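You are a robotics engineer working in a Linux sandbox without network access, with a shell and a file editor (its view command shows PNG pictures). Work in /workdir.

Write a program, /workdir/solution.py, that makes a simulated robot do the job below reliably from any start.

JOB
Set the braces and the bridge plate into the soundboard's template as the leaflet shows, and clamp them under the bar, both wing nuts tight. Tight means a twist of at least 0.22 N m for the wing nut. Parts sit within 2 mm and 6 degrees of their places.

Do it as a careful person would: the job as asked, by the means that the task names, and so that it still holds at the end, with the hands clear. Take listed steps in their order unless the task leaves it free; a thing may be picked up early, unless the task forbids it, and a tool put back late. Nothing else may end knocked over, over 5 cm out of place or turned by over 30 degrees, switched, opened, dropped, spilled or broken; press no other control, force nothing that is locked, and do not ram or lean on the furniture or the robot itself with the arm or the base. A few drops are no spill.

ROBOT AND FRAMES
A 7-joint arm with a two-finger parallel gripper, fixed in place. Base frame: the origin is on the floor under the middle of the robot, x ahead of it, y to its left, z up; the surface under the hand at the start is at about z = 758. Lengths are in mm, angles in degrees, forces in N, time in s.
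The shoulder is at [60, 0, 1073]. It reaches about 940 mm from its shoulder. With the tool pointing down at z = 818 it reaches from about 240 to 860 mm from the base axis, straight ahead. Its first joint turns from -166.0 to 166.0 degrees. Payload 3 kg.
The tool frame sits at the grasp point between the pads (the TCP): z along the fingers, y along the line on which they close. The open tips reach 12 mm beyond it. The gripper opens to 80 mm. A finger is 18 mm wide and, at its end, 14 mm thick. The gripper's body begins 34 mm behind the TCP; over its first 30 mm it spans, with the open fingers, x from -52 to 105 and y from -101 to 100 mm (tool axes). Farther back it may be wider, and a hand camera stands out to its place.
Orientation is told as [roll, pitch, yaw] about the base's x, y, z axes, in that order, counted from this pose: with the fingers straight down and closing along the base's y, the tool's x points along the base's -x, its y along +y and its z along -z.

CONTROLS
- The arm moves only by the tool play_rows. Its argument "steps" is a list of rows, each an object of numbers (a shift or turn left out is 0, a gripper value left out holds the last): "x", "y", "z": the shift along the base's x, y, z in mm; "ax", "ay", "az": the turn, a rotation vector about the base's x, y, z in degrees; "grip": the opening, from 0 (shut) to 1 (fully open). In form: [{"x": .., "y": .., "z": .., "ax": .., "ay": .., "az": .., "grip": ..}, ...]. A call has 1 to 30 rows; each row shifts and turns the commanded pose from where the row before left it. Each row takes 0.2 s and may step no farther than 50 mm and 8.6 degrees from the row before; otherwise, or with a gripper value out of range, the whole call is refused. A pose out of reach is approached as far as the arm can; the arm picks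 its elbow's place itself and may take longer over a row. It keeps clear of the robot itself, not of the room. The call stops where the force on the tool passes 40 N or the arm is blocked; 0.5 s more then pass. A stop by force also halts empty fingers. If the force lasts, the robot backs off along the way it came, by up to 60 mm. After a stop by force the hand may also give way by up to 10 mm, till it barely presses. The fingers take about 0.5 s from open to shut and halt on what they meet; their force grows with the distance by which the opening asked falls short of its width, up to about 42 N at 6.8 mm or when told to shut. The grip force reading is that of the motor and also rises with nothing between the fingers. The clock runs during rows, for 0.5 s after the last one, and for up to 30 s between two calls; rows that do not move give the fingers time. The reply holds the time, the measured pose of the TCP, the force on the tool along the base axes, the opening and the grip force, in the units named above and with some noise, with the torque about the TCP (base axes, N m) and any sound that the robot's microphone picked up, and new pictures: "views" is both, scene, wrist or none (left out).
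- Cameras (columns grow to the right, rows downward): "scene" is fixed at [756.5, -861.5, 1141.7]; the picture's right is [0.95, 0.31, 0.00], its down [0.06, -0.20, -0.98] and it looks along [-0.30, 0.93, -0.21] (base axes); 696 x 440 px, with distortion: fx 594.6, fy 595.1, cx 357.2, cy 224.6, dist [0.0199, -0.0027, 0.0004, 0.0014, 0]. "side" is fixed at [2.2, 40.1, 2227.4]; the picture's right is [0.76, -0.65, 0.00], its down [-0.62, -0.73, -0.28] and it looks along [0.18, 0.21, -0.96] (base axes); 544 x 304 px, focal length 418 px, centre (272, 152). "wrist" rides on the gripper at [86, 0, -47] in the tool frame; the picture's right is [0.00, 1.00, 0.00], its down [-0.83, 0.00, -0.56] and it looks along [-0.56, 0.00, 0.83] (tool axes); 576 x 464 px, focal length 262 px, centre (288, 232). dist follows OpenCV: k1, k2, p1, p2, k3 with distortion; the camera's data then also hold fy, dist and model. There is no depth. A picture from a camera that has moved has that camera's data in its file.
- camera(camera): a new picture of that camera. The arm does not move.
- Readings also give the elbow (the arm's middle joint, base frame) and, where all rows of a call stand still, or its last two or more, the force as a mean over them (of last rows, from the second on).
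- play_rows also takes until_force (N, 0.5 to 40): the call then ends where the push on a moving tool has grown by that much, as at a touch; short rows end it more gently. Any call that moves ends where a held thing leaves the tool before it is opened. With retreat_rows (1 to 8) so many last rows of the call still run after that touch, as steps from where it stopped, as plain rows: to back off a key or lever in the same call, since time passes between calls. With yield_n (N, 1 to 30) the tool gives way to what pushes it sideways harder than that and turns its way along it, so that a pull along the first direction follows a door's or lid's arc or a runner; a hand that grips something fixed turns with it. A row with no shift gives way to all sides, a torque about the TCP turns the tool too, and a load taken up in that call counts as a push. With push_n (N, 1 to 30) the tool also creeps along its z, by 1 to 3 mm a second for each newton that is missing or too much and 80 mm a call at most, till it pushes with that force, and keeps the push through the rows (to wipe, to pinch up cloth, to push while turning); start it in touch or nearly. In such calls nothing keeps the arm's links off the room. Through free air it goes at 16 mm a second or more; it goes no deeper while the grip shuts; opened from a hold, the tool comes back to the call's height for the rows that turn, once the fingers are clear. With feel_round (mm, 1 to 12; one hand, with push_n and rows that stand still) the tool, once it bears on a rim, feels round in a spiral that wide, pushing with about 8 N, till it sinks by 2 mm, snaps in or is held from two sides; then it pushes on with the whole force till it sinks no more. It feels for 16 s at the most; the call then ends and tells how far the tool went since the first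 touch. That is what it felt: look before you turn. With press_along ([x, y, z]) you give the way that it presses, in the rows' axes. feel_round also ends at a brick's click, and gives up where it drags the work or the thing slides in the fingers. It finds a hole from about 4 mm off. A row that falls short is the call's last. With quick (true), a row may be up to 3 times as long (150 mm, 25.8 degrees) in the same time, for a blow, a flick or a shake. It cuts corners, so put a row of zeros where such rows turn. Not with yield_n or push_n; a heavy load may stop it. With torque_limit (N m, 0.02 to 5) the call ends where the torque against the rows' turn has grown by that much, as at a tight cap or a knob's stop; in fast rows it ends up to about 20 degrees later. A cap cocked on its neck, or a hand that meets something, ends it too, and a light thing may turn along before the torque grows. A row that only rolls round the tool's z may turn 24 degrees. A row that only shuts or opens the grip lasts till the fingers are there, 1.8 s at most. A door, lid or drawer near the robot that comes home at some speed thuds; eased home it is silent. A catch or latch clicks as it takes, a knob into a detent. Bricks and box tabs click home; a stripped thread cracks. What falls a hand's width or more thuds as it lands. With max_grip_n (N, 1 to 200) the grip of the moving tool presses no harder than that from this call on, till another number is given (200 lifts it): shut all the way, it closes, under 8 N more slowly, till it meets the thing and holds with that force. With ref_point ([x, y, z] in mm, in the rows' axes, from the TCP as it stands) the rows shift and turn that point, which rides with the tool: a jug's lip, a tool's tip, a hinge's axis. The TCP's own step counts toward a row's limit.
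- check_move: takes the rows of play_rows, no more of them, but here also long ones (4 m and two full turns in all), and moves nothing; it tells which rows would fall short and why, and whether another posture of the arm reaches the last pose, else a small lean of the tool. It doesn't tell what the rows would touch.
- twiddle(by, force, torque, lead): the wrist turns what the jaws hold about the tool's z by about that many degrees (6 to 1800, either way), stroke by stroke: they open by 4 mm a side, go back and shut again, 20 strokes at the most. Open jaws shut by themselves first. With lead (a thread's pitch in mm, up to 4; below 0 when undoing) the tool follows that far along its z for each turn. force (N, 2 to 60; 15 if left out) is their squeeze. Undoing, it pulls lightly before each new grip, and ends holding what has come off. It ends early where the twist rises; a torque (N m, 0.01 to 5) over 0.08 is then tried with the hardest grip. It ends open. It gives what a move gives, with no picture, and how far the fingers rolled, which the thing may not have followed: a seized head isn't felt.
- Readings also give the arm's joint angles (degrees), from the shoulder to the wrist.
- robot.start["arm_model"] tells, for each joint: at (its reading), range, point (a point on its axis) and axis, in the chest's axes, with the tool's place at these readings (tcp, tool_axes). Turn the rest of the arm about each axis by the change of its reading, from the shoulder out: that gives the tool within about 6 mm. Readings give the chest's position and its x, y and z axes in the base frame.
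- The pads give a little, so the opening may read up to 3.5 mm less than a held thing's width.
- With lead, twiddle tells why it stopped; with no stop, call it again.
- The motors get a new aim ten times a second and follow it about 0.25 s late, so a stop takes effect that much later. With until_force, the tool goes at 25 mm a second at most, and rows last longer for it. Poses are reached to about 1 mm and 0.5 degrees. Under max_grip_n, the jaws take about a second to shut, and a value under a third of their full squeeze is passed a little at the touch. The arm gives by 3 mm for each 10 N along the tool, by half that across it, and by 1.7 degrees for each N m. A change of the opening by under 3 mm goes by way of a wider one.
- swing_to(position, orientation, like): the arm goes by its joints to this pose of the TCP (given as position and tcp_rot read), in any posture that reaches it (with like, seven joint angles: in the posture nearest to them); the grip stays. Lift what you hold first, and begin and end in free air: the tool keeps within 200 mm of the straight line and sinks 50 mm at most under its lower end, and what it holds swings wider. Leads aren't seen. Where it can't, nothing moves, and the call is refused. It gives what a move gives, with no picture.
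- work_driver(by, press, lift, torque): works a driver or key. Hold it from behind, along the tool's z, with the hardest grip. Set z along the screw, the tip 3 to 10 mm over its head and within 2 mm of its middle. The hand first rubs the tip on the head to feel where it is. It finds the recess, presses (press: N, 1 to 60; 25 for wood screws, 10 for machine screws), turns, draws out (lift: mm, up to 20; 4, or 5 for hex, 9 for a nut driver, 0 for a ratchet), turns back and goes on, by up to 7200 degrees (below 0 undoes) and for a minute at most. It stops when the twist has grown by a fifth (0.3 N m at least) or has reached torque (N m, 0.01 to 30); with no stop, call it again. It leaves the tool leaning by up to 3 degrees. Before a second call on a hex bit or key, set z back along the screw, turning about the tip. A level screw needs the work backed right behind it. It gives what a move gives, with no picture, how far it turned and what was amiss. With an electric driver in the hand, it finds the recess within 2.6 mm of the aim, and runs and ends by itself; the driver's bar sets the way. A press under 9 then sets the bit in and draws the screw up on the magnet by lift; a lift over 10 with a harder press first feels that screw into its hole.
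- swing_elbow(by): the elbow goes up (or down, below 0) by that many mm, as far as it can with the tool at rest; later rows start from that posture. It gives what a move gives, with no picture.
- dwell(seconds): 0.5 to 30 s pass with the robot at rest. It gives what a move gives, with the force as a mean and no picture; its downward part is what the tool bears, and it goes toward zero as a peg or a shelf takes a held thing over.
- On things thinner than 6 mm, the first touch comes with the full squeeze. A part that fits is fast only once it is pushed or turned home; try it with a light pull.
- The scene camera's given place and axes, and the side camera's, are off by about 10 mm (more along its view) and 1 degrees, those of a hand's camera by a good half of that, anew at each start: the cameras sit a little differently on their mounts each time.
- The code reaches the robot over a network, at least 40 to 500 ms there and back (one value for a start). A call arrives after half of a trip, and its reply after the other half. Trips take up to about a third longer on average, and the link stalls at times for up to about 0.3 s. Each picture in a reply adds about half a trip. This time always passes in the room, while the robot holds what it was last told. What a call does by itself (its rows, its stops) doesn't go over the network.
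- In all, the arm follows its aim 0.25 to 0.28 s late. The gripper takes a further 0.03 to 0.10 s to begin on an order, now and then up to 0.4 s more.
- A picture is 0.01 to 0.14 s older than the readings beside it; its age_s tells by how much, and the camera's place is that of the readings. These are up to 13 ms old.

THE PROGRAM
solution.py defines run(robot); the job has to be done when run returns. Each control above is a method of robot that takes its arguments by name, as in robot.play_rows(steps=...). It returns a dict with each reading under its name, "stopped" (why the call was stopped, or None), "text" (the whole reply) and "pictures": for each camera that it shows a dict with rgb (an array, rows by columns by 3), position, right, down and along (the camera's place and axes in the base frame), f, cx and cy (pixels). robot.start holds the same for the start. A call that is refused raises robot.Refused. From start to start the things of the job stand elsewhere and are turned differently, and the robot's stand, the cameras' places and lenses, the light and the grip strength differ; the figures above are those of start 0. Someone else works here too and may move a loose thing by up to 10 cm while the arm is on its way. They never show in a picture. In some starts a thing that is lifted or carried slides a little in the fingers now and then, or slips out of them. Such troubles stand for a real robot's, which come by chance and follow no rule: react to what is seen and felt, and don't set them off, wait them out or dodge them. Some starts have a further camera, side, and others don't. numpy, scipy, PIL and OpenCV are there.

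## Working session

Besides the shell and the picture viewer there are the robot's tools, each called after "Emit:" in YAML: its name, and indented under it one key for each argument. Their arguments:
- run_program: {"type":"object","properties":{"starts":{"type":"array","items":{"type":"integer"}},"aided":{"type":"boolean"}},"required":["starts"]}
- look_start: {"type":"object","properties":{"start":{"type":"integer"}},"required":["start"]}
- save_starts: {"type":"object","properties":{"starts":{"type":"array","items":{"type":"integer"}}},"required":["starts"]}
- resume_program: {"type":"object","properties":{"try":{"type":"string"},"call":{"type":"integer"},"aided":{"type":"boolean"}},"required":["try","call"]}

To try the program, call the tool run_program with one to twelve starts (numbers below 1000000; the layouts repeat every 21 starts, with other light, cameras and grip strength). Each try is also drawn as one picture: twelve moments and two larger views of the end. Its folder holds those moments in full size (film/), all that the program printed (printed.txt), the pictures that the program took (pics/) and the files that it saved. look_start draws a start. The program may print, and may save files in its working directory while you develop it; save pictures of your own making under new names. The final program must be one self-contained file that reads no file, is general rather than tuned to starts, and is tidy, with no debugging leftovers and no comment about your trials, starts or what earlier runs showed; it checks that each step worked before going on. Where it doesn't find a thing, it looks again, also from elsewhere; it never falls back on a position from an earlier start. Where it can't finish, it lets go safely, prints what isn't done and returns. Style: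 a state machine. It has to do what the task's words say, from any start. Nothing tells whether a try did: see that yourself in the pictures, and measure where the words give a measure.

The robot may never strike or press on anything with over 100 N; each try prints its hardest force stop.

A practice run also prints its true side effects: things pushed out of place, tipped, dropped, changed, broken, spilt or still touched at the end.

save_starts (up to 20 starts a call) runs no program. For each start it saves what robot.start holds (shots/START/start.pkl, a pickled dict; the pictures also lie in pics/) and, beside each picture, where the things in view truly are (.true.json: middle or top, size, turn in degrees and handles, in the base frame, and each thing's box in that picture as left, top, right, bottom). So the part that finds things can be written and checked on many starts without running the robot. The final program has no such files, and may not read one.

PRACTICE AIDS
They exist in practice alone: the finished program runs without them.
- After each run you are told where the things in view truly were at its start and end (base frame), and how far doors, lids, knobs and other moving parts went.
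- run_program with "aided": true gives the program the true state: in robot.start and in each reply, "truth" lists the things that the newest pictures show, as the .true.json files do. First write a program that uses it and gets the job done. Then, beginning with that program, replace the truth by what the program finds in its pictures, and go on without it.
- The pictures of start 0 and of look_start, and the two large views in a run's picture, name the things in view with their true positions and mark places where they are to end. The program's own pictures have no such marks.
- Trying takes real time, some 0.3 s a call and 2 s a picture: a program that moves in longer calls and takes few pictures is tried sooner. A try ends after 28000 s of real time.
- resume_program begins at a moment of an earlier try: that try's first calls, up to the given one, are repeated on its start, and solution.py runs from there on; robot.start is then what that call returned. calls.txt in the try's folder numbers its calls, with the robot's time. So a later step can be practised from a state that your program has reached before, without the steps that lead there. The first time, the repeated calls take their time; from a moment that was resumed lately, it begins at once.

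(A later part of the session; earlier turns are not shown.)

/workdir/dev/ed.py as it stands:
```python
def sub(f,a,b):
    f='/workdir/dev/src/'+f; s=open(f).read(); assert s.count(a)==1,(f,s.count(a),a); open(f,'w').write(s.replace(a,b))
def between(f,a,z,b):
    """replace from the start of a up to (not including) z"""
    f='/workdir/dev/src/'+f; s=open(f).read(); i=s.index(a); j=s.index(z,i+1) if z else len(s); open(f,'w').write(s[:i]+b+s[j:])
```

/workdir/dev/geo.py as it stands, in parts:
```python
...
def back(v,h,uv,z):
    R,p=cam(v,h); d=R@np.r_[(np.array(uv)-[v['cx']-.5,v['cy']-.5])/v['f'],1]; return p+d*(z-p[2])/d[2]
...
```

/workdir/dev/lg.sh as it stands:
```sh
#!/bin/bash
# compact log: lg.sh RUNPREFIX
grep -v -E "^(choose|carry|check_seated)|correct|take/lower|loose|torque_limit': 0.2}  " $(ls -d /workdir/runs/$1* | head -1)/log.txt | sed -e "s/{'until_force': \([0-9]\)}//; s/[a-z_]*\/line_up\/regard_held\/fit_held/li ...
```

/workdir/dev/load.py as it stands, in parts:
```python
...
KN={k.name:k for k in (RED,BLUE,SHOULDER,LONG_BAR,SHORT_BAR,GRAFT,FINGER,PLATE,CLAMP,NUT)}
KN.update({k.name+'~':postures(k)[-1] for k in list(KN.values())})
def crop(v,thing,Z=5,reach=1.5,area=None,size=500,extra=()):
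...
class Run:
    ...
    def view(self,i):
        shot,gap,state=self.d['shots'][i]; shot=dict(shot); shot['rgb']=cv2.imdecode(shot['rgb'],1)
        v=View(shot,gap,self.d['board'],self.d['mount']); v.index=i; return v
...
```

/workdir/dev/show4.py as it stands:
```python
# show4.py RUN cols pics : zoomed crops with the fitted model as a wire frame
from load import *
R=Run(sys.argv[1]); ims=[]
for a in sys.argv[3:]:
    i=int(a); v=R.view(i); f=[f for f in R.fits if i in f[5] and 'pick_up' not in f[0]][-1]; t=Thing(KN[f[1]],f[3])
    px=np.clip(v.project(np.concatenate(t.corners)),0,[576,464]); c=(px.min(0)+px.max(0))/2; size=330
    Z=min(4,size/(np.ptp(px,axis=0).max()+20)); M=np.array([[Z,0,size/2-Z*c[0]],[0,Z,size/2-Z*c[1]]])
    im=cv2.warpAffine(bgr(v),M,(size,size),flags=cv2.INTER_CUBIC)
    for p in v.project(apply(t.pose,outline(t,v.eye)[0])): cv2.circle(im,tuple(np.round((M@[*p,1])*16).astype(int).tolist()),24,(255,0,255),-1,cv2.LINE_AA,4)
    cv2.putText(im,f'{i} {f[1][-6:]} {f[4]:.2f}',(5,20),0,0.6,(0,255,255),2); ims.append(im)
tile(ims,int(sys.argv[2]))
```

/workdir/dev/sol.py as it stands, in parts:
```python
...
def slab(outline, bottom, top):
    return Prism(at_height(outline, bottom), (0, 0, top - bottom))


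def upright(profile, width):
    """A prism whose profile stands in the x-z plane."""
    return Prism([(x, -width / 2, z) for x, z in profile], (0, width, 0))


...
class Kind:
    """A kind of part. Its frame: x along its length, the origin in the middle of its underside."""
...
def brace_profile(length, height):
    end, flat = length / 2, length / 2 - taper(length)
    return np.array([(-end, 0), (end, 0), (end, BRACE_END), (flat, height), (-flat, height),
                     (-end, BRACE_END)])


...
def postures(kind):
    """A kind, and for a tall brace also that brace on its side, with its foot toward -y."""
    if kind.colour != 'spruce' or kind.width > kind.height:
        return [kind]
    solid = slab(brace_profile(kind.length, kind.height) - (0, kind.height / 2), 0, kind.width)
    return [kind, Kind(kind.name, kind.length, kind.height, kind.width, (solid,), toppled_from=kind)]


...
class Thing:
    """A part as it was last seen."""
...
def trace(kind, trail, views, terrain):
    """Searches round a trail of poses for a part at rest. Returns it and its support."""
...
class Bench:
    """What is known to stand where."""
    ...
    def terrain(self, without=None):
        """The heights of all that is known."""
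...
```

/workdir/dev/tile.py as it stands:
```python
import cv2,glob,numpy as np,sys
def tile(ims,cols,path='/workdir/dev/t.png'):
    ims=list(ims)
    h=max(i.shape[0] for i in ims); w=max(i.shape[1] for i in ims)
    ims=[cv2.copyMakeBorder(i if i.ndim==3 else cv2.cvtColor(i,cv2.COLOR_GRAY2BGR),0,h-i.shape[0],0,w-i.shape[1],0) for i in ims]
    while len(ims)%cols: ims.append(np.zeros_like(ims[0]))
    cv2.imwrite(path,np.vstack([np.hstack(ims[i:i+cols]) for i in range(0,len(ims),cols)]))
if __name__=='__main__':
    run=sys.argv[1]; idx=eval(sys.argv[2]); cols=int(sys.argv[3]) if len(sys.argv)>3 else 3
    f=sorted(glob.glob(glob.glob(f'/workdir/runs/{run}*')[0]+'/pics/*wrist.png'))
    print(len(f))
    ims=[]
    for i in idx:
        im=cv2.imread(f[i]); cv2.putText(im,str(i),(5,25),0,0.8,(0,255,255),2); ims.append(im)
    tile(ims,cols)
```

```bash
cd /workdir && cat dev/src/30_fit.py; dev/lg.sh 030_start0 | tail -60
```

```text
# ---------------------------------------------------------------------------- fitting parts

def outline(thing, eye):
    """Points on a thing's silhouette and on the rim of its upper faces, in its own frame.

    Each comes with its tangent, an inward vector and whether it lies on that rim.
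    """
    eye = apply(inv(thing.pose), eye)
    samples = []
    for solid in thing.kind.solids:
        facing = np.array([(eye - face[0]) @ n > 0 for face, n in zip(solid.faces, solid.normals)])
        upper = facing & (solid.normals @ thing.pose[2, :3] > 0.7)
        for first, second, left, right in solid.edges:
            rim = upper[left] != upper[right]
            if rim or facing[left] != facing[right]:
                a, b = solid.corners[[first, second]]
                count = int(max(np.sqrt(norm(b - a)), norm(b - a) / 12))
                face = left if (upper if rim else facing)[left] else right
                inward = solid.faces[face].mean(0) - (a + b) / 2
                samples += [(a + (b - a) * (k + 1) / (count + 1), (b - a) / norm(b - a), inward, rim)
                            for k in range(count)]
    return [np.array(column) for column in zip(*samples)]


def four_sides(kind, points, tangents):
    """Masks that sort the points of an outline into the two ends and the two flanks."""
    end = np.abs(points[:, 0]) > kind.length / 2 - 1
    if kind is PLATE:
        end |= np.abs(tangents[:, 1]) > 0.5
    return [end & (points[:, 0] > 0), end & (points[:, 0] < 0),
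            ~end & (points[:, 1] > 0), ~end & (points[:, 1] <= 0)]


Match = namedtuple('Match', 'points tangents rim normals pixels strength')


def match_outline(thing, view, reach):
    """Looks for a thing's outline in a view."""
    points, tangents, inward, rim = outline(thing, view.eye)
    turn = thing.pose[:3, :3].T
    places = apply(thing.pose, points)
    pixels, normals = image_normals(view, places, tangents @ turn, inward @ turn)
    in_slot = np.all(np.abs(places - (0, 0, SLOT_FLOOR)) < (170, 120, 2.5), axis=1)
    seen = sample(view.open_area, pixels) & ~in_slot
    if len(thing.kind.solids) > 1:
        seen &= rim | ~sample(view.silhouette(thing.corners), pixels - 2 * normals)
    return Match(points[seen], tangents[seen], rim[seen], normals[seen],
                 *find_edges(view, pixels[seen], normals[seen], reach))


def fit(thing, views, slack, reaches=(3, 2, 1.5)):
    """Moves a thing onto its edges in some views, and tells how well they bear it out (0 to 1).

    The slack is the likely error of its shift and turn, along its own axes.
    """
    def misfit(x):
        place = thing.pose @ motion(x * slack)
        return np.concatenate([
            np.sum((view.project(apply(place, match.points)) - match.pixels) * match.normals, axis=1)
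            for view, match in zip(views, matches)])

    x = np.zeros(6)
    for reach in reaches:
        moved = Thing(thing.kind, thing.pose @ motion(x * slack))
        matches = [match_outline(moved, view, reach) for view in views]
        points, tangents, rim, _, _, strength = map(np.concatenate, zip(*matches))
        weight = (strength > 4) * np.where(rim, 1, 0.5)
        if np.count_nonzero(weight) < 6:
            return thing, 0.0
        x = least_squares(lambda x: np.r_[misfit(x) * weight, 0.3 * x], x,
                          loss='cauchy', f_scale=0.5, max_nfev=12).x
    borne = (weight > 0) & (np.abs(misfit(x)) < 0.9)
    shares = [max((borne[group].sum() + 0.5) / (group.sum() + 1)
                  for group in (side, side & rim, side & ~rim) if group.sum() >= side.sum() / 3)
              for side in four_sides(thing.kind, points, tangents)]
    return Thing(thing.kind, thing.pose @ motion(x * slack)), float(np.prod(shares) ** 0.5)


def near_views(views, point):
    """The views that show a point best."""
    on_board = point[2] >= BOARD_TOP
    showing = [view for view in views
               if view.shows(point[None], view.open_area & (on_board | ~view.fixture))[0]]
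    return sorted(showing, key=lambda view: norm((view.eye - point) * (1.5, 1.5, 1)))[:3]


def views_of(thing, views):
    """The views that show a thing's two ends best."""
    ends = apply(thing.pose, [(side * 0.4 * thing.kind.length, 0, 0) for side in (-1, 1)])
    return list(dict.fromkeys(view for end in ends for view in near_views(views, end)))


def tint_at(views, points):
    """The median tint of some points."""
    values = [sample(view.tint, view.project(points))[view.shows(points)] for view in views]
    values = np.concatenate([np.zeros((0, 2)), *values])
    return np.median(values, axis=0) if len(values) else np.full(2, np.nan)


def core(thing):
    """Points well inside a thing, solid by solid."""
    return [np.concatenate([corners.mean(0) + share * (corners - corners.mean(0))
                            for share in (0.3, 0.6)]) for corners in thing.corners]


def filling(thing, views):
    """The share of a thing's emptiest solid that is seen to cover the bench."""
    shares = []
    for points in core(thing):
        seen = sum(view.shows(points).sum() for view in views)
        covered = sum(view.shows(points, view.open_area & ~view.bare).sum() for view in views)
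        shares.append(covered / max(seen, 1))
    return min(shares)


def has_colour(thing, views):
    """Whether a thing shows the colour of its kind, and its mark at the right end."""
    red, blue = tint_at(views, core(thing)[0])
    ranges = {'spruce': (0.05, 0.42, -0.32, 0.15), 'brown': (0.3, 0.62, -0.3, 0.05),
              'red': (0.62, 1.5, -0.3, 0.2)}[thing.kind.colour]
    if not (ranges[0] < red < ranges[1] and ranges[2] < blue < ranges[3]):
        return False
    if thing.kind.mark:
        red, blue = tint_at(views, core(thing)[1])
        return red > 0.55 if thing.kind.mark == 'red' else blue > 0.25
    return True


# ---------------------------------------------------------------------------- the bench

MAP_ORIGIN, MAP_SHAPE = np.array([-720.0, -340.0]), (760, 1440)
ON_FLAT = (4, 4, 0, 0, 0, 4)


def on_map(view, image, z):
    """Lays an image onto the map, whose cells are 1 mm wide, at a height."""
    homography = view.lens @ (inv(view.camera) @ pose(*MAP_ORIGIN, z))[:3, [0, 1, 3]]
    blend = cv2.INTER_NEAREST if image.dtype == np.uint8 else cv2.INTER_LINEAR
    return cv2.warpPerspective(image, homography, MAP_SHAPE[::-1], flags=cv2.WARP_INVERSE_MAP | blend)


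def carve(views, z):
    """Maps of where the views show room, and where matter, at a height."""
    free, filled = np.zeros((2, *MAP_SHAPE), bool)
    for view in views:
        labels = np.where(view.bare, 1, 2 * ~view.fixture) * view.open_area
        cells = on_map(view, labels.astype(np.uint8), z)
        free |= cells == 1
        filled |= cells == 2
    return free, filled & ~free


def footprint(point_sets, grow=0):
    """The map of the convex hulls of some sets of points."""
    mask = np.zeros(MAP_SHAPE, np.uint8)
    for points in point_sets:
        hull = cv2.convexHull(np.round((points[:, :2] - MAP_ORIGIN) * 8).astype(np.int32))
        cv2.fillConvexPoly(mask, hull, 1, shift=3)
    return grown(mask, grow)


def find_leaflet(free):
    """The leaflet stands behind the board, where a straight edge of its width hides the bench."""
    border = np.array([(x, 0) for x in np.linspace(-200, 200, 21)] +
                      [(x, y) for x in (-210, 210) for y in (8, 16, 24, 32)], float)
    inward = np.where(border[:, 1:] == 0, (0, 1), -np.sign(border) * (1, 0))
    room = cv2.GaussianBlur(free.astype(np.float32), (0, 0), 2)
    places = lattice((-200, 200), (140, 330), (0, 0), 2)[:, None, :2] - MAP_ORIGIN
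    best = []
    for yaw in range(-25, 26):
        turn = pose(yaw=yaw)[:2, :2].T
        inner, outer = (sample(room, places + (border + side * inward) @ turn) for side in (3, -3))
        score = np.mean(outer - inner, axis=1)
        best.append((score.max(), yaw, *(places[score.argmax(), 0] + MAP_ORIGIN)))
    score, yaw, x, y = max(best)
    if score < 0.3:
        raise Trouble('the leaflet is not seen')
    return pose(x, y, 0, yaw)


def blob_directions(blob):
    """The directions of a blob's long straight borders."""
    contour = max(cv2.findContours(blob, cv2.RETR_EXTERNAL, cv2.CHAIN_APPROX_NONE)[0], key=len)
    box = cv2.boxPoints(cv2.minAreaRect(contour))
    corners = cv2.approxPolyDP(contour, 2.5, True)[:, 0]
    sides = sorted(np.roll(corners, -1, 0) - corners, key=norm, reverse=True)
    directions = [bearing(max(box[1] - box[0], box[2] - box[1], key=norm))]
    for side in sides:
        if norm(side) > 25 and all(abs(wrap(2 * (bearing(side) - d))) > 8 for d in directions):
            directions.append(bearing(side))
    return directions[:4]


def guesses(kind, blob, free, origin):
    """Poses in which a kind of part would fill a blob of the map."""
    merit = blob.astype(np.float32) - 2 * free
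    centre = np.array(blob.shape[::-1]) / 2
    length, width = (REST.length, PLATE.width) if kind is PLATE else (kind.length, kind.width)
    places = []
    for yaw in blob_directions(blob):
        turn = cv2.getRotationMatrix2D(tuple(centre), yaw, 1)
        level = cv2.warpAffine(merit, turn, blob.shape[::-1])
        means = cv2.blur(cv2.GaussianBlur(level, (0, 0), 2.5), (length | 1, width | 1),
                         borderType=cv2.BORDER_CONSTANT)
        _, best, _, peak = cv2.minMaxLoc(means)
        if best > 0.0:
            x, y = origin + cv2.invertAffineTransform(turn) @ (*peak, 1)
            flips = (0, 180) if kind.mark or kind is PLATE else (0,)
            heights = (REST.height, 0) if kind is PLATE else (0,)
            places += [pose(x, y, z, yaw + flip) for flip in flips for z in heights]
    return places


def find_nuts(views, region, floor):
    """A wing nut's flanks mirror the bench, so it is found by the grey ring round its hole."""
    ring = np.zeros((13, 13), np.uint8)
    ring[tuple(np.round(circle(6, 6) + 6).astype(int).T)] = 1
    total, weight = np.zeros((2, *MAP_SHAPE), np.float32)
    rows, columns = np.ogrid[:MAP_SHAPE[0], :MAP_SHAPE[1]]
    for view in views:
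        x, y = view.eye[:2] - MAP_ORIGIN
        steep = (view.eye[2] ** 2 / (view.eye[2] ** 2 + (columns - x) ** 2 + (rows - y) ** 2)) ** 2
        light = cv2.blur(on_map(view, view.log_rgb[..., 0], floor + HUB_HEIGHT), (2, 2))
        seen = on_map(view, grown(view.open_area, -8).astype(np.uint8), floor + HUB_HEIGHT) * steep
        total += seen * np.clip(cv2.erode(light, ring) - light, 0, 0.6)
        weight += seen
    merit = cv2.GaussianBlur(total / (weight + 0.2), (0, 0), 1) * grown(region, -7)
    peaks = np.argwhere((merit > 0.06) & (merit == cv2.dilate(merit, np.ones((15, 15)))))
    found = []
    for row, column in sorted(peaks, key=lambda peak: -merit[tuple(peak)])[:25]:
        centre = pose(*(MAP_ORIGIN + (column, row)), floor + HUB_HEIGHT)
        near = near_views(views, centre[:3, 3])
        hub, round_about = (tint_at(near, apply(centre, at_height(circle(radius, 12), z)))
                            for radius, z in ((6, 0), (17, -HUB_HEIGHT)))
        if 0.04 < hub[0] < 0.25 and 0.02 < hub[1] < 0.3 and np.abs(round_about).max() < 0.06:
            nuts = [Thing(NUT, centre @ pose(z=-HUB_HEIGHT, yaw=yaw)) for yaw in range(0, 180, 6)]
            shown = np.array([wing_contrast(nut, near) for nut in nuts])
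            nut = fit(nuts[shown.argmax()], near, (2, 2, 0, 0, 0, 4), (2, 1.5))[0]
            found.append((nut, min(1.0, 4 * np.sqrt(merit[row, column] * (shown.max() - np.median(shown))))))
    return found


def wing_contrast(nut, views):
    """How much the upper edges of both wings stand out from what lies beside them."""
    edge = np.array([(11, 0, 15), (13, 0, 18), (15, 0, 20), (16.5, 0, 20), (18, 0, 19.5)])
    contrasts = []
    for side in (-1, 1):
        points = [apply(nut.pose, edge * (side, 1, 1) + (0, y, 0)) for y in (0, -4, 4)]
        values = [[sample(view.log_rgb[..., 0], view.project(line)) for line in points] for view in views]
        on, left, right = np.moveaxis(values, 1, 0)
        contrasts.append(np.mean(np.clip(np.abs(on - (left + right) / 2), 0, 0.5)))
    return np.sqrt(np.prod(contrasts))


def find_things(views, wanted, region):
    """Finds parts of the wanted kinds (a list, with repeats) within a region of the map."""
    free, filled = carve(views, 3)
    filled = cv2.morphologyEx((filled & region).astype(np.uint8), cv2.MORPH_OPEN, np.ones((2, 2)))
    count, labels, stats, _ = cv2.connectedComponentsWithStats(grown(filled, 1).astype(np.uint8))
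    found = find_nuts(views, region, 0) if NUT in wanted else []
    for i in range(1, count):
        left, top, width, height, area = stats[i]
        size = int(np.hypot(width, height)) + 24
        corner = np.array([left + (width - size) // 2, top + (height - size) // 2])
        shift = np.c_[np.eye(2), -corner]
        blob, room = (cv2.warpAffine(mask.astype(np.uint8), shift, (size, size))
                      for mask in (labels == i, free))
        for kind in dict.fromkeys(wanted):
            if kind is NUT or area < 0.15 * kind.length * kind.width or size < 0.8 * kind.length:
                continue
            things = [Thing(kind, place) for place in guesses(kind, blob, room, MAP_ORIGIN + corner)]
            for thing in things:
                near = views_of(thing, views)
                if near and filling(thing, near) > 0.5 and has_colour(thing, near):
                    found.append(fit(thing, near, ON_FLAT))
    ranked = []
    for thing, support in found:
        cells = footprint(thing.corners, 3)
        blob_area = stats[np.setdiff1d(labels[cells], 0), 4].sum()
        ranked.append((support * np.clip(1.5 * cells.sum() / (blob_area + 1), 0.5, 1), thing))
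    things, taken = [], np.zeros(MAP_SHAPE, bool)
    for score, thing in sorted(ranked, key=lambda pair: -pair[0]):
        cells = footprint(thing.corners)
        needed = wanted.count(thing.kind) > sum(other.kind is thing.kind for other in things)
        if score > 0.3 and needed and taken[cells].mean() < 0.2:
            things.append(thing)
            taken |= cells
    return things


 play seat/push_in/press {'push_n': 8, 'press_along': [0, 0, -1], 'feel_round': 3} [ 0.43 -0.94 1.6 0.65 0.58 0.17] F [ 0.29 -0.16 6.46] gap 7.0
 play seat/push_in/lower in row 3: TOUCH [ 0.57 -0.8 1.7 0.72 0.51 0.17] F [ 0.28 -0.28 2. ] gap 7.0
 play seat/push_in/press {'push_n': 8, 'press_along': [0, 0, -1], 'feel_round': 3} in row 2: SANK [-0.42 0.19 2.1 0.93 0.29 0.07] F [ 1.17 -0.48 7.71] gap 7.0
 fit check_seated blue-marked [ 1.06 -0.3 4.18 0.24 -2.27 0. ] 0.86 pics [20, 21]
search blue-marked cross brace t 216.1 pic 22
 trace blue-marked from [-3.61 21.77 21.55] to [-3.61 21.77 21.55] -45 -> [-3.53 16.98 31.74] [ 0.84 -6.51 -46.84] 0.19 pics [22, 23, 24]
 fit search blue-marked [ 1.09 -0.32 3.78 0.25 -2.25 -0.02] 0.89 pics [22, 23, 24]
 part [-2.61 20.22 24.28] -45 grasp (([10. , 0. , 17.7]), 180, ([0., 0.]), 20, (0.0)) 
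take blue-marked cross brace t 226.9 pic 25
 fit take/hover blue-marked [-0.21 -0.05 -0. 0. -0. -0.03] 0.55 pics [25]
 play take/come_down/lower [-0.84 -0.12 1.15 0.07 0.05 0.07] F [ 0.35 -0.92 -0.4 ] gap 20.2
press_home blue-marked cross brace t 248.6 pic 26
 play press_home [ 0.67 -0.31 4.86 -0.32 -0.2 0.02] F [-0.64 0.64 -0.2 ] gap 6.9
 play press_home/push_in/lower in row 2: TOUCH [ 0.59 -0.38 4.96 -0.25 0.01 0.02] F [ 1.06 -0.64 1.4 ] gap 6.9
 play press_home/push_in/press {'push_n': 8, 'press_along': [0, 0, -1], 'feel_round': 3} [-0.4 -0.95 4.06 0.1 -1.19 -0.48] F [-0.01 0.48 7.23] gap 6.9
 play press_home [-0.33 -0.88 3.96 -0.18 -0.06 -0.08] F [11.45 -1.71 8.9 ] gap 6.9
 play press_home/push_in/lower in row 3: TOUCH [-0.11 -0.81 4.06 -0.1 0.01 -0.08] F [1.49 0.21 2.6 ] gap 6.9
 play press_home/push_in/press {'push_n': 8, 'press_along': [0, 0, -1], 'feel_round': 3} in row 2: SANK [-0.18 -0.74 4.26 0.46 0.01 -0.28] F [ 1.45 -0.25 7.45] gap 6.9
 TROUBLE the blue-marked cross brace does not go into its place
recover blue-marked cross brace t 276.5 pic 26
 play recover/clear_hand/lower in row 10: TOUCH [ 0.78 -1.24 6.62 0.04 0.21 -0.43] F [-0.21 0.07 1.4 ] gap 6.9
search blue-marked cross brace t 296.1 pic 26
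 trace blue-marked from [-283.27 14.49 2.55] to [-283.27 14.49 2.55] 89 -> [-283.57 15.48 -0.25] [ 0.17 0. 88.99] 0.91 pics [26, 27, 28]
inspect blue-marked cross brace t 311.2 pic 29
 fit inspect red-marked c [-0.58 0.97 1.32 2.38 -0.18 0.02] 0.37 pics [29, 30, 32, 31]
 fit inspect bridge plate [ 0.06 0.23 -0.4 -0.79 0.1 -0.38] 0.95 pics [30, 29, 32, 31]
search red-marked cross brace t 332.3 pic 33
 trace red-marked c from [ -3.16 -21.21 20.5 ] to [ -3.16 -21.21 20.5 ] 45 -> [ 0.74 -25.78 21.55] [ 20.3 -0.56 -134.85] LYING 0.63 pics [33, 34, 35]
 fit search red-marked c [-0.24 -0.3 1.35 -1.44 -0.28 0.14] 0.38 pics [33, 34, 35]
 part [ 0.74 -25.78 21.55] -135 grasp (([ 0. , 0. , 15.24]), 0, ([0., 0.]), 28, (4.1)) 
take red-marked cross brace t 346.5 pic 36
 fit take/hover red-marked c [ 0.9 -0.14 0. 0. 0. -0.06] 0.47 pics [36]
 play take/come_down/lower [ 0.76 0.12 -0.9 -0.31 0.2 -0.03] F [-0.71 -0.57 -0.5 ] gap 28.1
 TROUBLE the red-marked cross brace is not between the fingers
recover red-marked cross brace t 363.7 pic 37
survey red-marked cross brace t 367.5 pic 37
 trace red-marked c from [ 0.74 -25.78 21.55] to [ 0.74 -25.78 21.55] -135 -> [ -3.27 -20.86 20.3 ] [ 0.63 0.05 45.01] 0.86 pics [45, 44, 46]
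 trace red-marked c from [ 580.94 -150.44 0. ] to [ 580.94 -150.44 0. ] 170 -> [ 620.24 -133.59 8.84] [ 1.43 -5.16 -109.81] LYING 0.1 pics [38, 39, 37]
 trace red-marked c from [588. -80.11 0. ] to [588. -80.11 0. ] 170 -> [569.02 -50.02 4.78] [ 51.61 0.56 159.78] 0.12 pics [39, 38, 37]
 trace red-marked c from [588.35 -29.48 0. ] to [588.35 -29.48 0. ] 170 -> [574.79 -6.45 0.4 ] [19.03 1.62 -7.68] LYING 0.33 pics [39, 38, 37]
 trace red-marked c from [596.12 59.57 0. ] to [596.12 59.57 0. ] 170 -> [574. 12.81 0.25] [ -32.11 -1.91 -173.19] LYING 0.19 pics [39, 38, 40]
 trace red-marked c from [-230. -130. 24.] to [-130. -10. 24.] 170 -> [-208.47 -13.92 69.22] [ 14.1 -10.73 95.47] 0.2 pics [44, 43, 45]
 trace red-marked c from [-230. 10. 24.] to [-130. 130. 24.] 170 -> [-208.98 112.1 74.62] [ -2.59 3.86 -87.25] 0.21 pics [44, 45, 43]
 trace red-marked c from [-110. -130. 24.] to [-10. -10. 24.] 170 -> [ -3.3 -20.85 20.33] [ 0.76 0.04 45.02] 0.92 pics [44, 45, 46]
 trace red-marked c from [-110. 10. 24.] to [-10. 130. 24.] 170 -> [-8.27 16.79 21.6 ] [ 24.89 0.15 134.94] LYING 0.34 pics [45, 44, 43]
 trace red-marked c from [ 10. -130. 24.] to [110. -10. 24.] 170 -> [ -3.3 -20.85 20.33] [ 0.76 0.04 45.02] 0.92 pics [46, 45, 44]
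 trace red-marked c from [10. 10. 24.] to [110. 130. 24.] 170 -> [ 2.33 23.35 24. ] [ 21.78 -0.47 -44.95] LYING 0.29 pics [45, 46, 40]
 trace red-marked c from [ 130. -130. 24.] to [230. -10. 24.] 170 -> [122.71 -24.96 25.68] [ 5.15 -0.18 90.19] 0.22 pics [46, 40, 45]
 trace red-marked c from [130. 10. 24.] to [230. 130. 24.] 170 -> [123.66 12.22 23.28] [-1.86 0.03 89.84] 0.19 pics [40, 46, 45]
search red-marked cross brace t 423.6 pic 48
 trace red-marked c from [ -3.3 -20.85 20.33] to [ -3.3 -20.85 20.33] 45 -> [ -2.84 -21.14 20.17] [-0.42 -0.08 45.02] 0.85 pics [48, 49, 50]
 fit search red-marked c [ 0.27 -0.18 -0.33 -0.41 -0.08 0.02] 0.85 pics [48, 49, 50]
 part [-283.23 15.28 0. ] 89 grasp (([11.7 , -0. , 18.83]), 180, ([0., 8.]), 16, (4.0)) 
take blue-marked cross brace t 467.0 pic 51
 fit take/hover blue-marked [ 0.36 0.11 0. 0. 0. -0.04] 0.63 pics [51]
 play take/come_down/lower [ 0.36 -0.06 1.52 -0.22 0.14 0.01] F [ 0.49 -0.35 0. ] gap 15.8
seat blue-marked cross brace t 501.0 pic 52
 play seat/push_in/lower in row 12: TOUCH [ 0.2 0.22 6.8 -0.06 -0.25 0.21] F [ 0.85 -0.71 -0.2 ] gap 6.9
 play seat/push_in/press {'push_n': 8, 'press_along': [0, 0, -1], 'feel_round': 3} in row 2: SANK [ 0.98 -0.84 -0.4 -0.21 -0.39 -0.39] F [ 0.27 -1.34 7.17] gap 6.9
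 fit check_seated blue-marked [ 0.64 0.27 -0.3 0.06 0.02 -0.12] 0.82 pics [52, 53]
```

```bash
cd /workdir/dev && ./lg.sh 030_start0 | head -42 | tail -24; python3 show4.py 030_start0 3 17 20 21 25 33 34 2>&1 | tail -3
```

```text
 part [-284.05 14.57 0. ] 89 grasp (([-70. , 0. , 17.7]), 180, ([0., 0.]), 20, (0.0)) 
take blue-marked cross brace t 146.2 pic 19
 fit take/hover blue-marked [ 1.15 -0.12 0. 0. 0. 0.05] 0.62 pics [19]
 play take/come_down/lower [ 0.77 -0.12 -0.22 0.18 0.21 0.12] F [ 0.21 0.07 -0.2 ] gap 19.9
seat blue-marked cross brace t 173.2 pic 20
 play seat/push_in/lower in row 5: TOUCH [ 0.36 0.12 16.7 0.01 -0.06 -0.03] F [ 0.49 -0.21 0.9 ] gap 7.0
 play seat/push_in/press {'push_n': 8, 'press_along': [0, 0, -1], 'feel_round': 3} [ 0.43 -0.94 1.6 0.65 0.58 0.17] F [ 0.29 -0.16 6.46] gap 7.0
 play seat/push_in/lower in row 3: TOUCH [ 0.57 -0.8 1.7 0.72 0.51 0.17] F [ 0.28 -0.28 2. ] gap 7.0
 play seat/push_in/press {'push_n': 8, 'press_along': [0, 0, -1], 'feel_round': 3} in row 2: SANK [-0.42 0.19 2.1 0.93 0.29 0.07] F [ 1.17 -0.48 7.71] gap 7.0
 fit check_seated blue-marked [ 1.06 -0.3 4.18 0.24 -2.27 0. ] 0.86 pics [20, 21]
search blue-marked cross brace t 216.1 pic 22
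 trace blue-marked from [-3.61 21.77 21.55] to [-3.61 21.77 21.55] -45 -> [-3.53 16.98 31.74] [ 0.84 -6.51 -46.84] 0.19 pics [22, 23, 24]
 fit search blue-marked [ 1.09 -0.32 3.78 0.25 -2.25 -0.02] 0.89 pics [22, 23, 24]
 part [-2.61 20.22 24.28] -45 grasp (([10. , 0. , 17.7]), 180, ([0., 0.]), 20, (0.0)) 
take blue-marked cross brace t 226.9 pic 25
 fit take/hover blue-marked [-0.21 -0.05 -0. 0. -0. -0.03] 0.55 pics [25]
 play take/come_down/lower [-0.84 -0.12 1.15 0.07 0.05 0.07] F [ 0.35 -0.92 -0.4 ] gap 20.2
press_home blue-marked cross brace t 248.6 pic 26
 play press_home [ 0.67 -0.31 4.86 -0.32 -0.2 0.02] F [-0.64 0.64 -0.2 ] gap 6.9
 play press_home/push_in/lower in row 2: TOUCH [ 0.59 -0.38 4.96 -0.25 0.01 0.02] F [ 1.06 -0.64 1.4 ] gap 6.9
 play press_home/push_in/press {'push_n': 8, 'press_along': [0, 0, -1], 'feel_round': 3} [-0.4 -0.95 4.06 0.1 -1.19 -0.48] F [-0.01 0.48 7.23] gap 6.9
 play press_home [-0.33 -0.88 3.96 -0.18 -0.06 -0.08] F [11.45 -1.71 8.9 ] gap 6.9
 play press_home/push_in/lower in row 3: TOUCH [-0.11 -0.81 4.06 -0.1 0.01 -0.08] F [1.49 0.21 2.6 ] gap 6.9
 play press_home/push_in/press {'push_n': 8, 'press_along': [0, 0, -1], 'feel_round': 3} in row 2: SANK [-0.18 -0.74 4.26 0.46 0.01 -0.28] F [ 1.45 -0.25 7.45] gap 6.9
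```

View /workdir/dev/t.png

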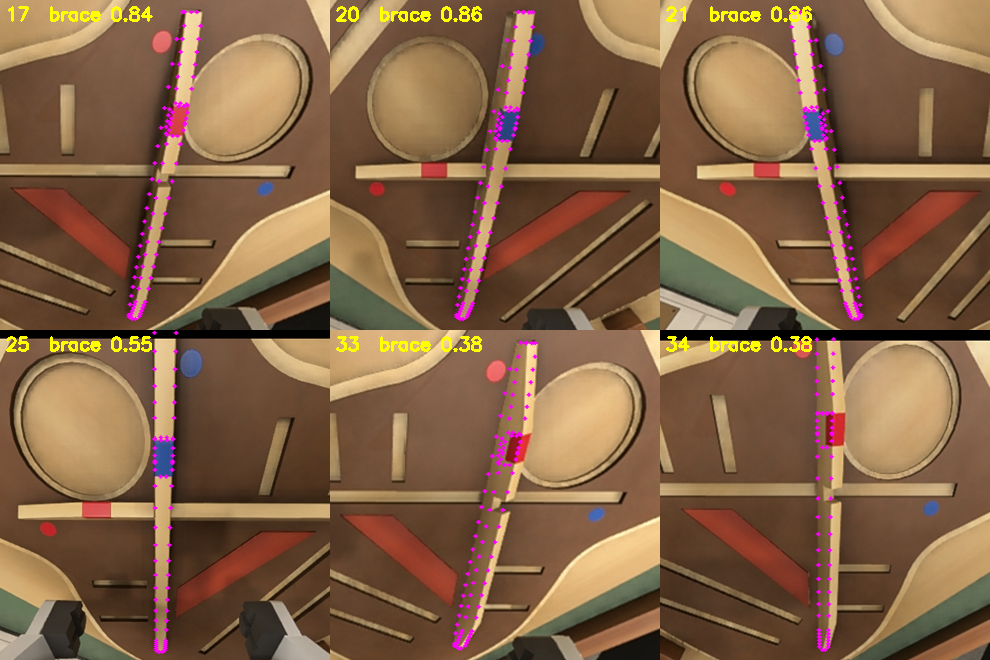

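```bash
cd /workdir && cp -r dev/src dev/src_ctx7 && cat dev/build.py && python3 - <<'E'
import sys; sys.path.insert(0,'dev')
from ed import *
sub('10_model.py','''    """A kind, and for a tall brace also that brace on its side, with its foot toward -y."""
''','''    """A kind, and for a tall brace also that brace on its side (its foot toward -y) and on its back."""
''')
sub('10_model.py','''    solid = slab(brace_profile(kind.length, kind.height) - (0, kind.height / 2), 0, kind.width)
    return [kind, Kind(kind.name, kind.length, kind.height, kind.width, (solid,), toppled_from=kind)]
''','''    name, length, width, height = kind.name, kind.length, kind.width, kind.height
    on_side = slab(brace_profile(length, height) - (0, height / 2), 0, width)
    on_back = upright((0, height) - brace_profile(length, height), width)
    return [kind, Kind(name, length, height, width, (on_side,), toppled_from=kind),
            Kind(name, length, width, height, (on_back,), toppled_from=kind)]
''')
E
sed -i "s/KN.update({k.name+'~':postures(k)\[-1\] for k in list(KN.values())})/KN.update({k.name+'~'*i:p for k in list(KN.values()) for i,p in enumerate(postures(k))})/" dev/load.py
python3 dev/build.py log; ls -la dev/sol.py; cat dev/f.py | head -30
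```

```text
import glob,sys
src=''.join(open(f).read() for f in sorted(glob.glob('/workdir/dev/src/*.py')))
open('/workdir/dev/sol.py','w').write(src)
for t in sys.argv[1:]: src+='\n'+open(f'/workdir/dev/tail_{t}.py').read()
open('/workdir/solution.py','w').write(src)
-rw-r--r-- 1 agent agent 88910 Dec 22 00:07 dev/sol.py
from load import *
import time
def mk(R,bi):
    B=Bench([R.view(i) for i in range(R.benches[0][4]-12,R.benches[0][4])])
    _,loose,seated,steps,n=R.benches[bi]
    B.loose=[Thing(KN[k],p) for k,p in loose]; B.seated=[Thing(KN[k],p) for k,p in seated]
    return B,[R.view(i) for i in range(n-4,n)]
cases=[('016_start4',1,GRAFT,[pose(153,0,0,90)]),('017_start1',3,FINGER,[pose(110+d,20+d*.6,0,10) for d in range(-60,60,5)]),('017_start3',1,LONG_BAR,[pose(-98,6,0,-75)]),
 ('017_start1',2,FINGER,[pose(110+d,20+d*.6,0,10) for d in range(-60,60,5)]),('017_start1',2,GRAFT,[pose(153,0,0,90)]),('017_start1',2,FINGER,[SLOTS[7][1]]),('017_start3',1,SHORT_BAR,[SLOTS[4][1]]),('017_start1',2,SHOULDER,[SLOTS[10][1]])]
ims=[]
for name,bi,kind,trail in cases:
    R=Run(name); B,vs=mk(R,bi); t=time.time()
    th,s=trace(kind,trail,vs,B.terrain())
    print(name,kind.name,f'{time.time()-t:.1f}s',th.pose[:3,3].round(1),round(bearing(th.pose[:3,0])),'lying' if th.kind.toppled_from else '',round(s,2))
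    v=min(vs,key=lambda v:norm((v.eye-th.pose[:3,3])[:2])-1000*v.shows(th.pose[None,:3,3])[0]); ims.append(crop(v,th,size=400))
tile(ims,4)
```

```bash
cd /workdir/dev && cat > g.py <<'E'
from load import *
import os,time
P0=sol.postures
for d in sorted(glob.glob('/workdir/runs/0[23]*/log.pkl')):
    name=d.split('/')[-2]; R=Run(name)
    if not R.benches: continue
    B=None
    for f in R.fits:
        if f[0]!='trace' or len(f)<8: continue
        if R.d['shots'][f[5][0]][2]!='search': continue
        kind=KN[f[1].rstrip('~')]
        if len(P0(kind))<3: continue
        if B is None: B=Bench([R.view(i) for i in range(R.benches[0][4]-12,R.benches[0][4])])
        B.loose=[Thing(KN[k],p) for k,p in f[7]]
        vs=[R.view(i) for i in f[5]]; T=B.terrain(); out=[]
        for p in P0(kind):
            sol.postures=lambda k:[p]
            th,s=trace(kind,f[6],vs,T); out.append(round(s,2))
        sol.postures=P0
        print(name,f[1][:12],f[1][-1]=='~',f[5],round(f[4],2),f[3][:3,3].round(),out,flush=True)
E
timeout 570 python3 g.py
```

```text
020_start11 long tone ba False [29, 30, 31] 0.81 [-458. -119.   -0.] [0.81, 0.31, 0.35]
020_start11 finger brace False [51, 52, 53] 0.85 [ 386. -131.   -0.] [0.85, 0.34, 0.2]
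020_start14 long tone ba False [29, 30, 31] 0.92 [-251.    8.   -0.] [0.92, 0.29, 0.18]
020_start14 finger brace False [47, 48, 49] 0.85 [266. -72.  -0.] [0.85, 0.48, 0.24]
020_start15 blue-marked  False [24, 25, 26] 0.88 [-458.  -35.    0.] [0.88, 0.34, 0.59]
020_start15 long tone ba True [33, 34, 35] 0.92 [-388.  113.   -0.] [0.26, 0.92, 0.52]
020_start15 long tone ba True [37, 38, 39] 0.9 [-335.   94.   -0.] [0.28, 0.9, 0.25]
020_start15 long tone ba True [41, 42, 43] 0.88 [-284.   75.   -1.] [0.2, 0.88, 0.1]
020_start15 long tone ba True [45, 46, 47] 0.91 [-269.   26.   -1.] [0.3, 0.91, 0.12]
020_start2 red-marked c False [19, 20, 21] 0.87 [-253.    4.   -0.] [0.87, 0.39, 0.35]
020_start2 finger brace False [58, 59, 60] 0.92 [214. 187.   0.] [0.92, 0.38, 0.32]
020_start7 long tone ba True [29, 30, 31] 0.85 [-438.   30.    1.] [0.23, 0.85, 0.0]
020_start7 long tone ba True [33, 34, 35] 0.84 [-377.    7.    0.] [0.26, 0.84, 0.12]
020_start7 long tone ba True [37, 38, 39] 0.81 [-316.  -16.    0.] [0.27, 0.81, 0.08]
020_start7 long tone ba True [41, 42, 43] 0.87 [-291.  -59.    0.] [0.17, 0.87, 0.1]
020_start7 long tone ba True [45, 46, 47] 0.9 [-265. -103.   -0.] [0.33, 0.9, 0.1]
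021_start5 short tone b False [14, 15, 16] 0.91 [290. 161.  -0.] [0.91, 0.31, 0.13]
021_start5 short tone b False [18, 19, 20] 0.92 [291. 160.  -0.] [0.92, 0.35, 0.16]
021_start5 short tone b True [22, 23, 24] 0.92 [289. 160.  -0.] [0.27, 0.92, 0.07]
021_start5 short tone b False [26, 27, 28] 0.9 [235. 128.  -0.] [0.9, 0.51, 0.1]
021_start5 short tone b False [30, 31, 32] 0.87 [292. 160.  -1.] [0.87, 0.3, 0.14]
021_start5 short tone b True [34, 35, 36] 0.92 [292. 158.  -0.] [0.23, 0.92, 0.09]
021_start5 short tone b False [38, 39, 40] 0.86 [231. 127.  -0.] [0.86, 0.25, 0.26]
021_start5 short tone b False [42, 43, 44] 0.92 [291. 160.  -0.] [0.92, 0.38, 0.16]
021_start5 short tone b True [46, 47, 48] 0.92 [287. 159.  -0.] [0.23, 0.92, 0.09]
021_start5 short tone b True [50, 51, 52] 0.92 [245. 128.  -0.] [0.2, 0.92, 0.16]
021_start5 short tone b True [54, 55, 56] 0.92 [258. 124.  -0.] [0.21, 0.92, 0.07]
021_start5 short tone b False [58, 59, 60] 0.9 [-210. -149.   -0.] [0.9, 0.35, 0.13]
021_start5 finger brace True [62, 63, 64] 0.91 [ 291. -119.   -0.] [0.33, 0.91, 0.18]
021_start5 finger brace True [66, 67, 68] 0.89 [ 238. -127.    0.] [0.23, 0.89, 0.11]
021_start5 finger brace True [70, 71, 72] 0.91 [ 253. -126.   -0.] [0.21, 0.91, 0.11]
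021_start5 finger brace True [74, 75, 76] 0.7 [-239.  127.   -0.] [0.23, 0.7, 0.18]
021_start5 finger brace True [78, 79, 80] 0.91 [-250.  119.   -0.] [0.2, 0.91, 0.2]
021_start5 finger brace True [82, 83, 84] 0.88 [-252.   95.    0.] [0.34, 0.88, 0.16]
021_start5 finger brace False [86, 87, 88] 0.79 [ 231. -126.   -0.] [0.79, 0.32, 0.32]
021_start5 finger brace False [90, 91, 92] 0.77 [ 240. -144.   -0.] [0.77, 0.38, 0.34]
021_start5 finger brace False [94, 95, 96] 0.9 [ 245. -135.   -0.] [0.9, 0.5, 0.31]
021_start5 finger brace False [98, 99, 100] 0.83 [ 250. -144.   -0.] [0.83, 0.19, 0.36]
021_start5 finger brace True [102, 103, 104] 0.73 [ 301. -113.   -0.] [0.2, 0.73, 0.17]
021_start5 finger brace False [106, 107, 108] 0.71 [ 230. -126.   -0.] [0.71, 0.27, 0.19]
022_start5 finger brace False [14, 15, 16] 0.82 [ 299. -107.   -0.] [0.82, 0.35, 0.14]
022_start5 finger brace False [18, 19, 20] 0.92 [ 295. -121.   -0.] [0.92, 0.32, 0.29]
022_start5 finger brace False [22, 23, 24] 0.91 [ 296. -120.   -1.] [0.91, 0.35, 0.26]
022_start5 finger brace False [26, 27, 28] 0.79 [ 295. -120.   -1.] [0.79, 0.27, 0.18]
022_start5 finger brace False [30, 31, 32] 0.73 [ 294. -120.   -0.] [0.73, 0.38, 0.19]
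022_start5 finger brace True [34, 35, 36] 0.76 [ 294. -120.   -0.] [0.21, 0.76, 0.17]
022_start5 finger brace False [38, 39, 40] 0.71 [ 231. -127.   -0.] [0.71, 0.28, 0.22]
022_start5 finger brace False [42, 43, 44] 0.64 [ 241. -148.   -0.] [0.64, 0.28, 0.34]
022_start5 finger brace False [58, 59, 60] 0.91 [ 296. -121.   -0.] [0.91, 0.37, 0.35]
022_start5 finger brace False [62, 63, 64] 0.84 [ 293. -122.   -0.] [0.84, 0.34, 0.45]
022_start5 finger brace False [66, 67, 68] 0.92 [ 241. -148.    0.] [0.92, 0.42, 0.39]
022_start5 finger brace False [82, 83, 84] 0.93 [ 240. -148.   -0.] [0.93, 0.91, 0.38]
022_start5 finger brace True [98, 99, 100] 0.82 [299. 129.  -0.] [0.24, 0.82, 0.17]
022_start5 finger brace False [102, 103, 104] 0.69 [-209. -149.   -0.] [0.69, 0.23, 0.39]
022_start5 finger brace False [106, 107, 108] 0.82 [-232. -148.    0.] [0.82, 0.3, 0.28]
022_start5 finger brace False [110, 111, 112] 0.78 [293.  -8.  -0.] [0.78, 0.31, 0.2]
022_start5 finger brace True [114, 115, 116] 0.91 [292.  -8.  -0.] [0.2, 0.91, 0.15]
022_start5 finger brace True [118, 119, 120] 0.83 [243. -84.  -0.] [0.67, 0.83, 0.13]
022_start5 finger brace True [122, 123, 124] 0.77 [257. -80.  -0.] [0.16, 0.77, 0.14]
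022_start5 finger brace True [126, 127, 128] 0.91 [-205. -167.    0.] [0.23, 0.91, 0.19]
022_start5 finger brace True [130, 131, 132] 0.91 [-218. -175.   -0.] [0.21, 0.91, 0.18]
022_start5 finger brace True [134, 135, 136] 0.62 [-209. -149.   -0.] [0.19, 0.62, 0.17]
022_start6 finger brace False [14, 15, 16] 0.9 [299. -81.  -0.] [0.9, 0.29, 0.32]
022_start6 finger brace True [18, 19, 20] 0.91 [300. -67.  -0.] [0.24, 0.91, 0.22]
022_start6 finger brace False [22, 23, 24] 0.64 [ 211. -147.   -0.] [0.64, 0.25, 0.25]
022_start6 finger brace False [26, 27, 28] 0.89 [ 233. -152.   -1.] [0.89, 0.42, 0.21]
022_start6 finger brace True [30, 31, 32] 0.91 [292. -81.  -0.] [0.23, 0.91, 0.2]
022_start6 finger brace True [34, 35, 36] 0.69 [ 209. -153.   -0.] [0.34, 0.69, 0.11]
022_start6 finger brace True [38, 39, 40] 0.91 [ 193. -169.   -0.] [0.39, 0.91, 0.19]
022_start6 finger brace True [42, 43, 44] 0.88 [ 210. -155.   -0.] [0.24, 0.88, 0.12]
022_start6 finger brace True [46, 47, 48] 0.92 [ 205. -168.   -0.] [0.33, 0.92, 0.16]
022_start6 finger brace True [50, 51, 52] 0.93 [ 195. -173.   -0.] [0.4, 0.93, 0.2]
022_start6 finger brace True [54, 55, 56] 0.8 [ 209. -149.   -0.] [0.22, 0.8, 0.17]
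022_start6 finger brace True [58, 59, 60] 0.91 [ 201. -170.   -0.] [0.31, 0.91, 0.17]
022_start6 finger brace True [62, 63, 64] 0.85 [ 208. -157.   -0.] [0.28, 0.85, 0.19]
022_start6 finger brace True [66, 67, 68] 0.92 [ 202. -169.    0.] [0.35, 0.92, 0.13]
022_start6 finger brace True [70, 71, 72] 0.93 [ 190. -177.   -1.] [0.36, 0.93, 0.2]
022_start6 finger brace True [74, 75, 76] 0.75 [ 209. -149.   -0.] [0.21, 0.75, 0.16]
022_start6 finger brace True [78, 79, 80] 0.91 [ 200. -168.   -0.] [0.23, 0.91, 0.21]
022_start6 finger brace True [82, 83, 84] 0.74 [ 211. -149.   -0.] [0.21, 0.74, 0.2]
022_start6 long tone ba True [86, 87, 88] 0.92 [ 414. -114.   -0.] [0.26, 0.92, 0.19]
022_start6 long tone ba False [90, 91, 92] 0.86 [230. 127.  -0.] [0.86, 0.19, 0.13]
022_start6 long tone ba False [94, 95, 96] 0.92 [ 415. -115.   -0.] [0.92, 0.35, 0.17]
022_start6 long tone ba True [98, 99, 100] 0.87 [ 415. -114.   -0.] [0.33, 0.87, 0.09]
022_start6 long tone ba False [102, 103, 104] 0.88 [231. 128.  -0.] [0.88, 0.26, 0.13]
022_start6 long tone ba False [106, 107, 108] 0.85 [ 413. -114.   -0.] [0.85, 0.33, 0.14]
022_start6 long tone ba True [110, 111, 112] 0.93 [ 414. -113.   -0.] [0.22, 0.93, 0.11]
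022_start6 long tone ba True [114, 115, 116] 0.92 [250. 128.  -0.] [0.2, 0.92, 0.14]
022_start6 long tone ba False [118, 119, 120] 0.91 [210. 154.  -0.] [0.91, 0.35, 0.13]
022_start6 red-marked c True [122, 123, 124] 0.93 [450. -69.  -0.] [0.25, 0.93, 0.13]
022_start6 red-marked c True [126, 127, 128] 0.91 [-248.  -43.   -0.] [0.36, 0.91, 0.13]
022_start6 red-marked c True [130, 131, 132] 0.87 [-259.  -35.   -1.] [0.14, 0.87, 0.1]
022_start6 red-marked c True [134, 135, 136] 0.89 [-246.  -42.   -0.] [0.37, 0.89, 0.17]
022_start6 red-marked c True [138, 139, 140] 0.88 [-259.  -34.   -0.] [0.33, 0.88, 0.18]
022_start6 red-marked c True [142, 143, 144] 0.89 [-242.  -42.   -0.] [0.36, 0.89, 0.27]
022_start6 wide shoulde False [146, 147, 148] 0.92 [ 411. -112.   -0.] [0.92, 0.26, 0.14]
022_start6 wide shoulde False [150, 151, 152] 0.9 [ 412. -111.   -1.] [0.9, 0.34, 0.14]
022_start6 wide shoulde False [154, 155, 156] 0.94 [ 412. -114.   -0.] [0.94, 0.11, 0.15]
022_start6 wide shoulde False [158, 159, 160] 0.82 [ 413. -114.   -0.] [0.82, 0.32, 0.13]
022_start6 wide shoulde False [162, 163, 164] 0.9 [ 412. -111.   -0.] [0.9, 0.24, 0.14]
022_start6 wide shoulde False [166, 167, 168] 0.74 [ 412. -112.   -0.] [0.74, 0.18, 0.11]
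022_start6 wide shoulde False [170, 171, 172] 0.79 [ 414. -114.   -0.] [0.79, 0.18, 0.14]
022_start6 wide shoulde False [174, 175, 176] 0.81 [ 413. -113.   -0.] [0.81, 0.27, 0.14]
022_start6 wide shoulde False [178, 179, 180] 0.94 [ 414. -113.   -0.] [0.94, 0.22, 0.14]
022_start6 wide shoulde False [182, 183, 184] 0.94 [ 412. -112.   -0.] [0.94, 0.19, 0.1]
022_start6 wide shoulde False [186, 187, 188] 0.82 [ 413. -111.   -0.] [0.82, 0.29, 0.12]
022_start6 wide shoulde False [190, 191, 192] 0.94 [ 413. -113.   -0.] [0.94, 0.24, 0.14]
022_start6 wide shoulde False [194, 195, 196] 0.94 [ 411. -113.   -0.] [0.94, 0.3, 0.14]
022_start6 wide shoulde False [198, 199, 200] 0.83 [ 412. -112.   -0.] [0.83, 0.28, 0.12]
022_start6 wide shoulde False [202, 203, 204] 0.81 [ 413. -112.   -1.] [0.81, 0.26, 0.15]
022_start6 wide shoulde False [206, 207, 208] 0.81 [ 413. -113.   -0.] [0.81, 0.32, 0.14]
```

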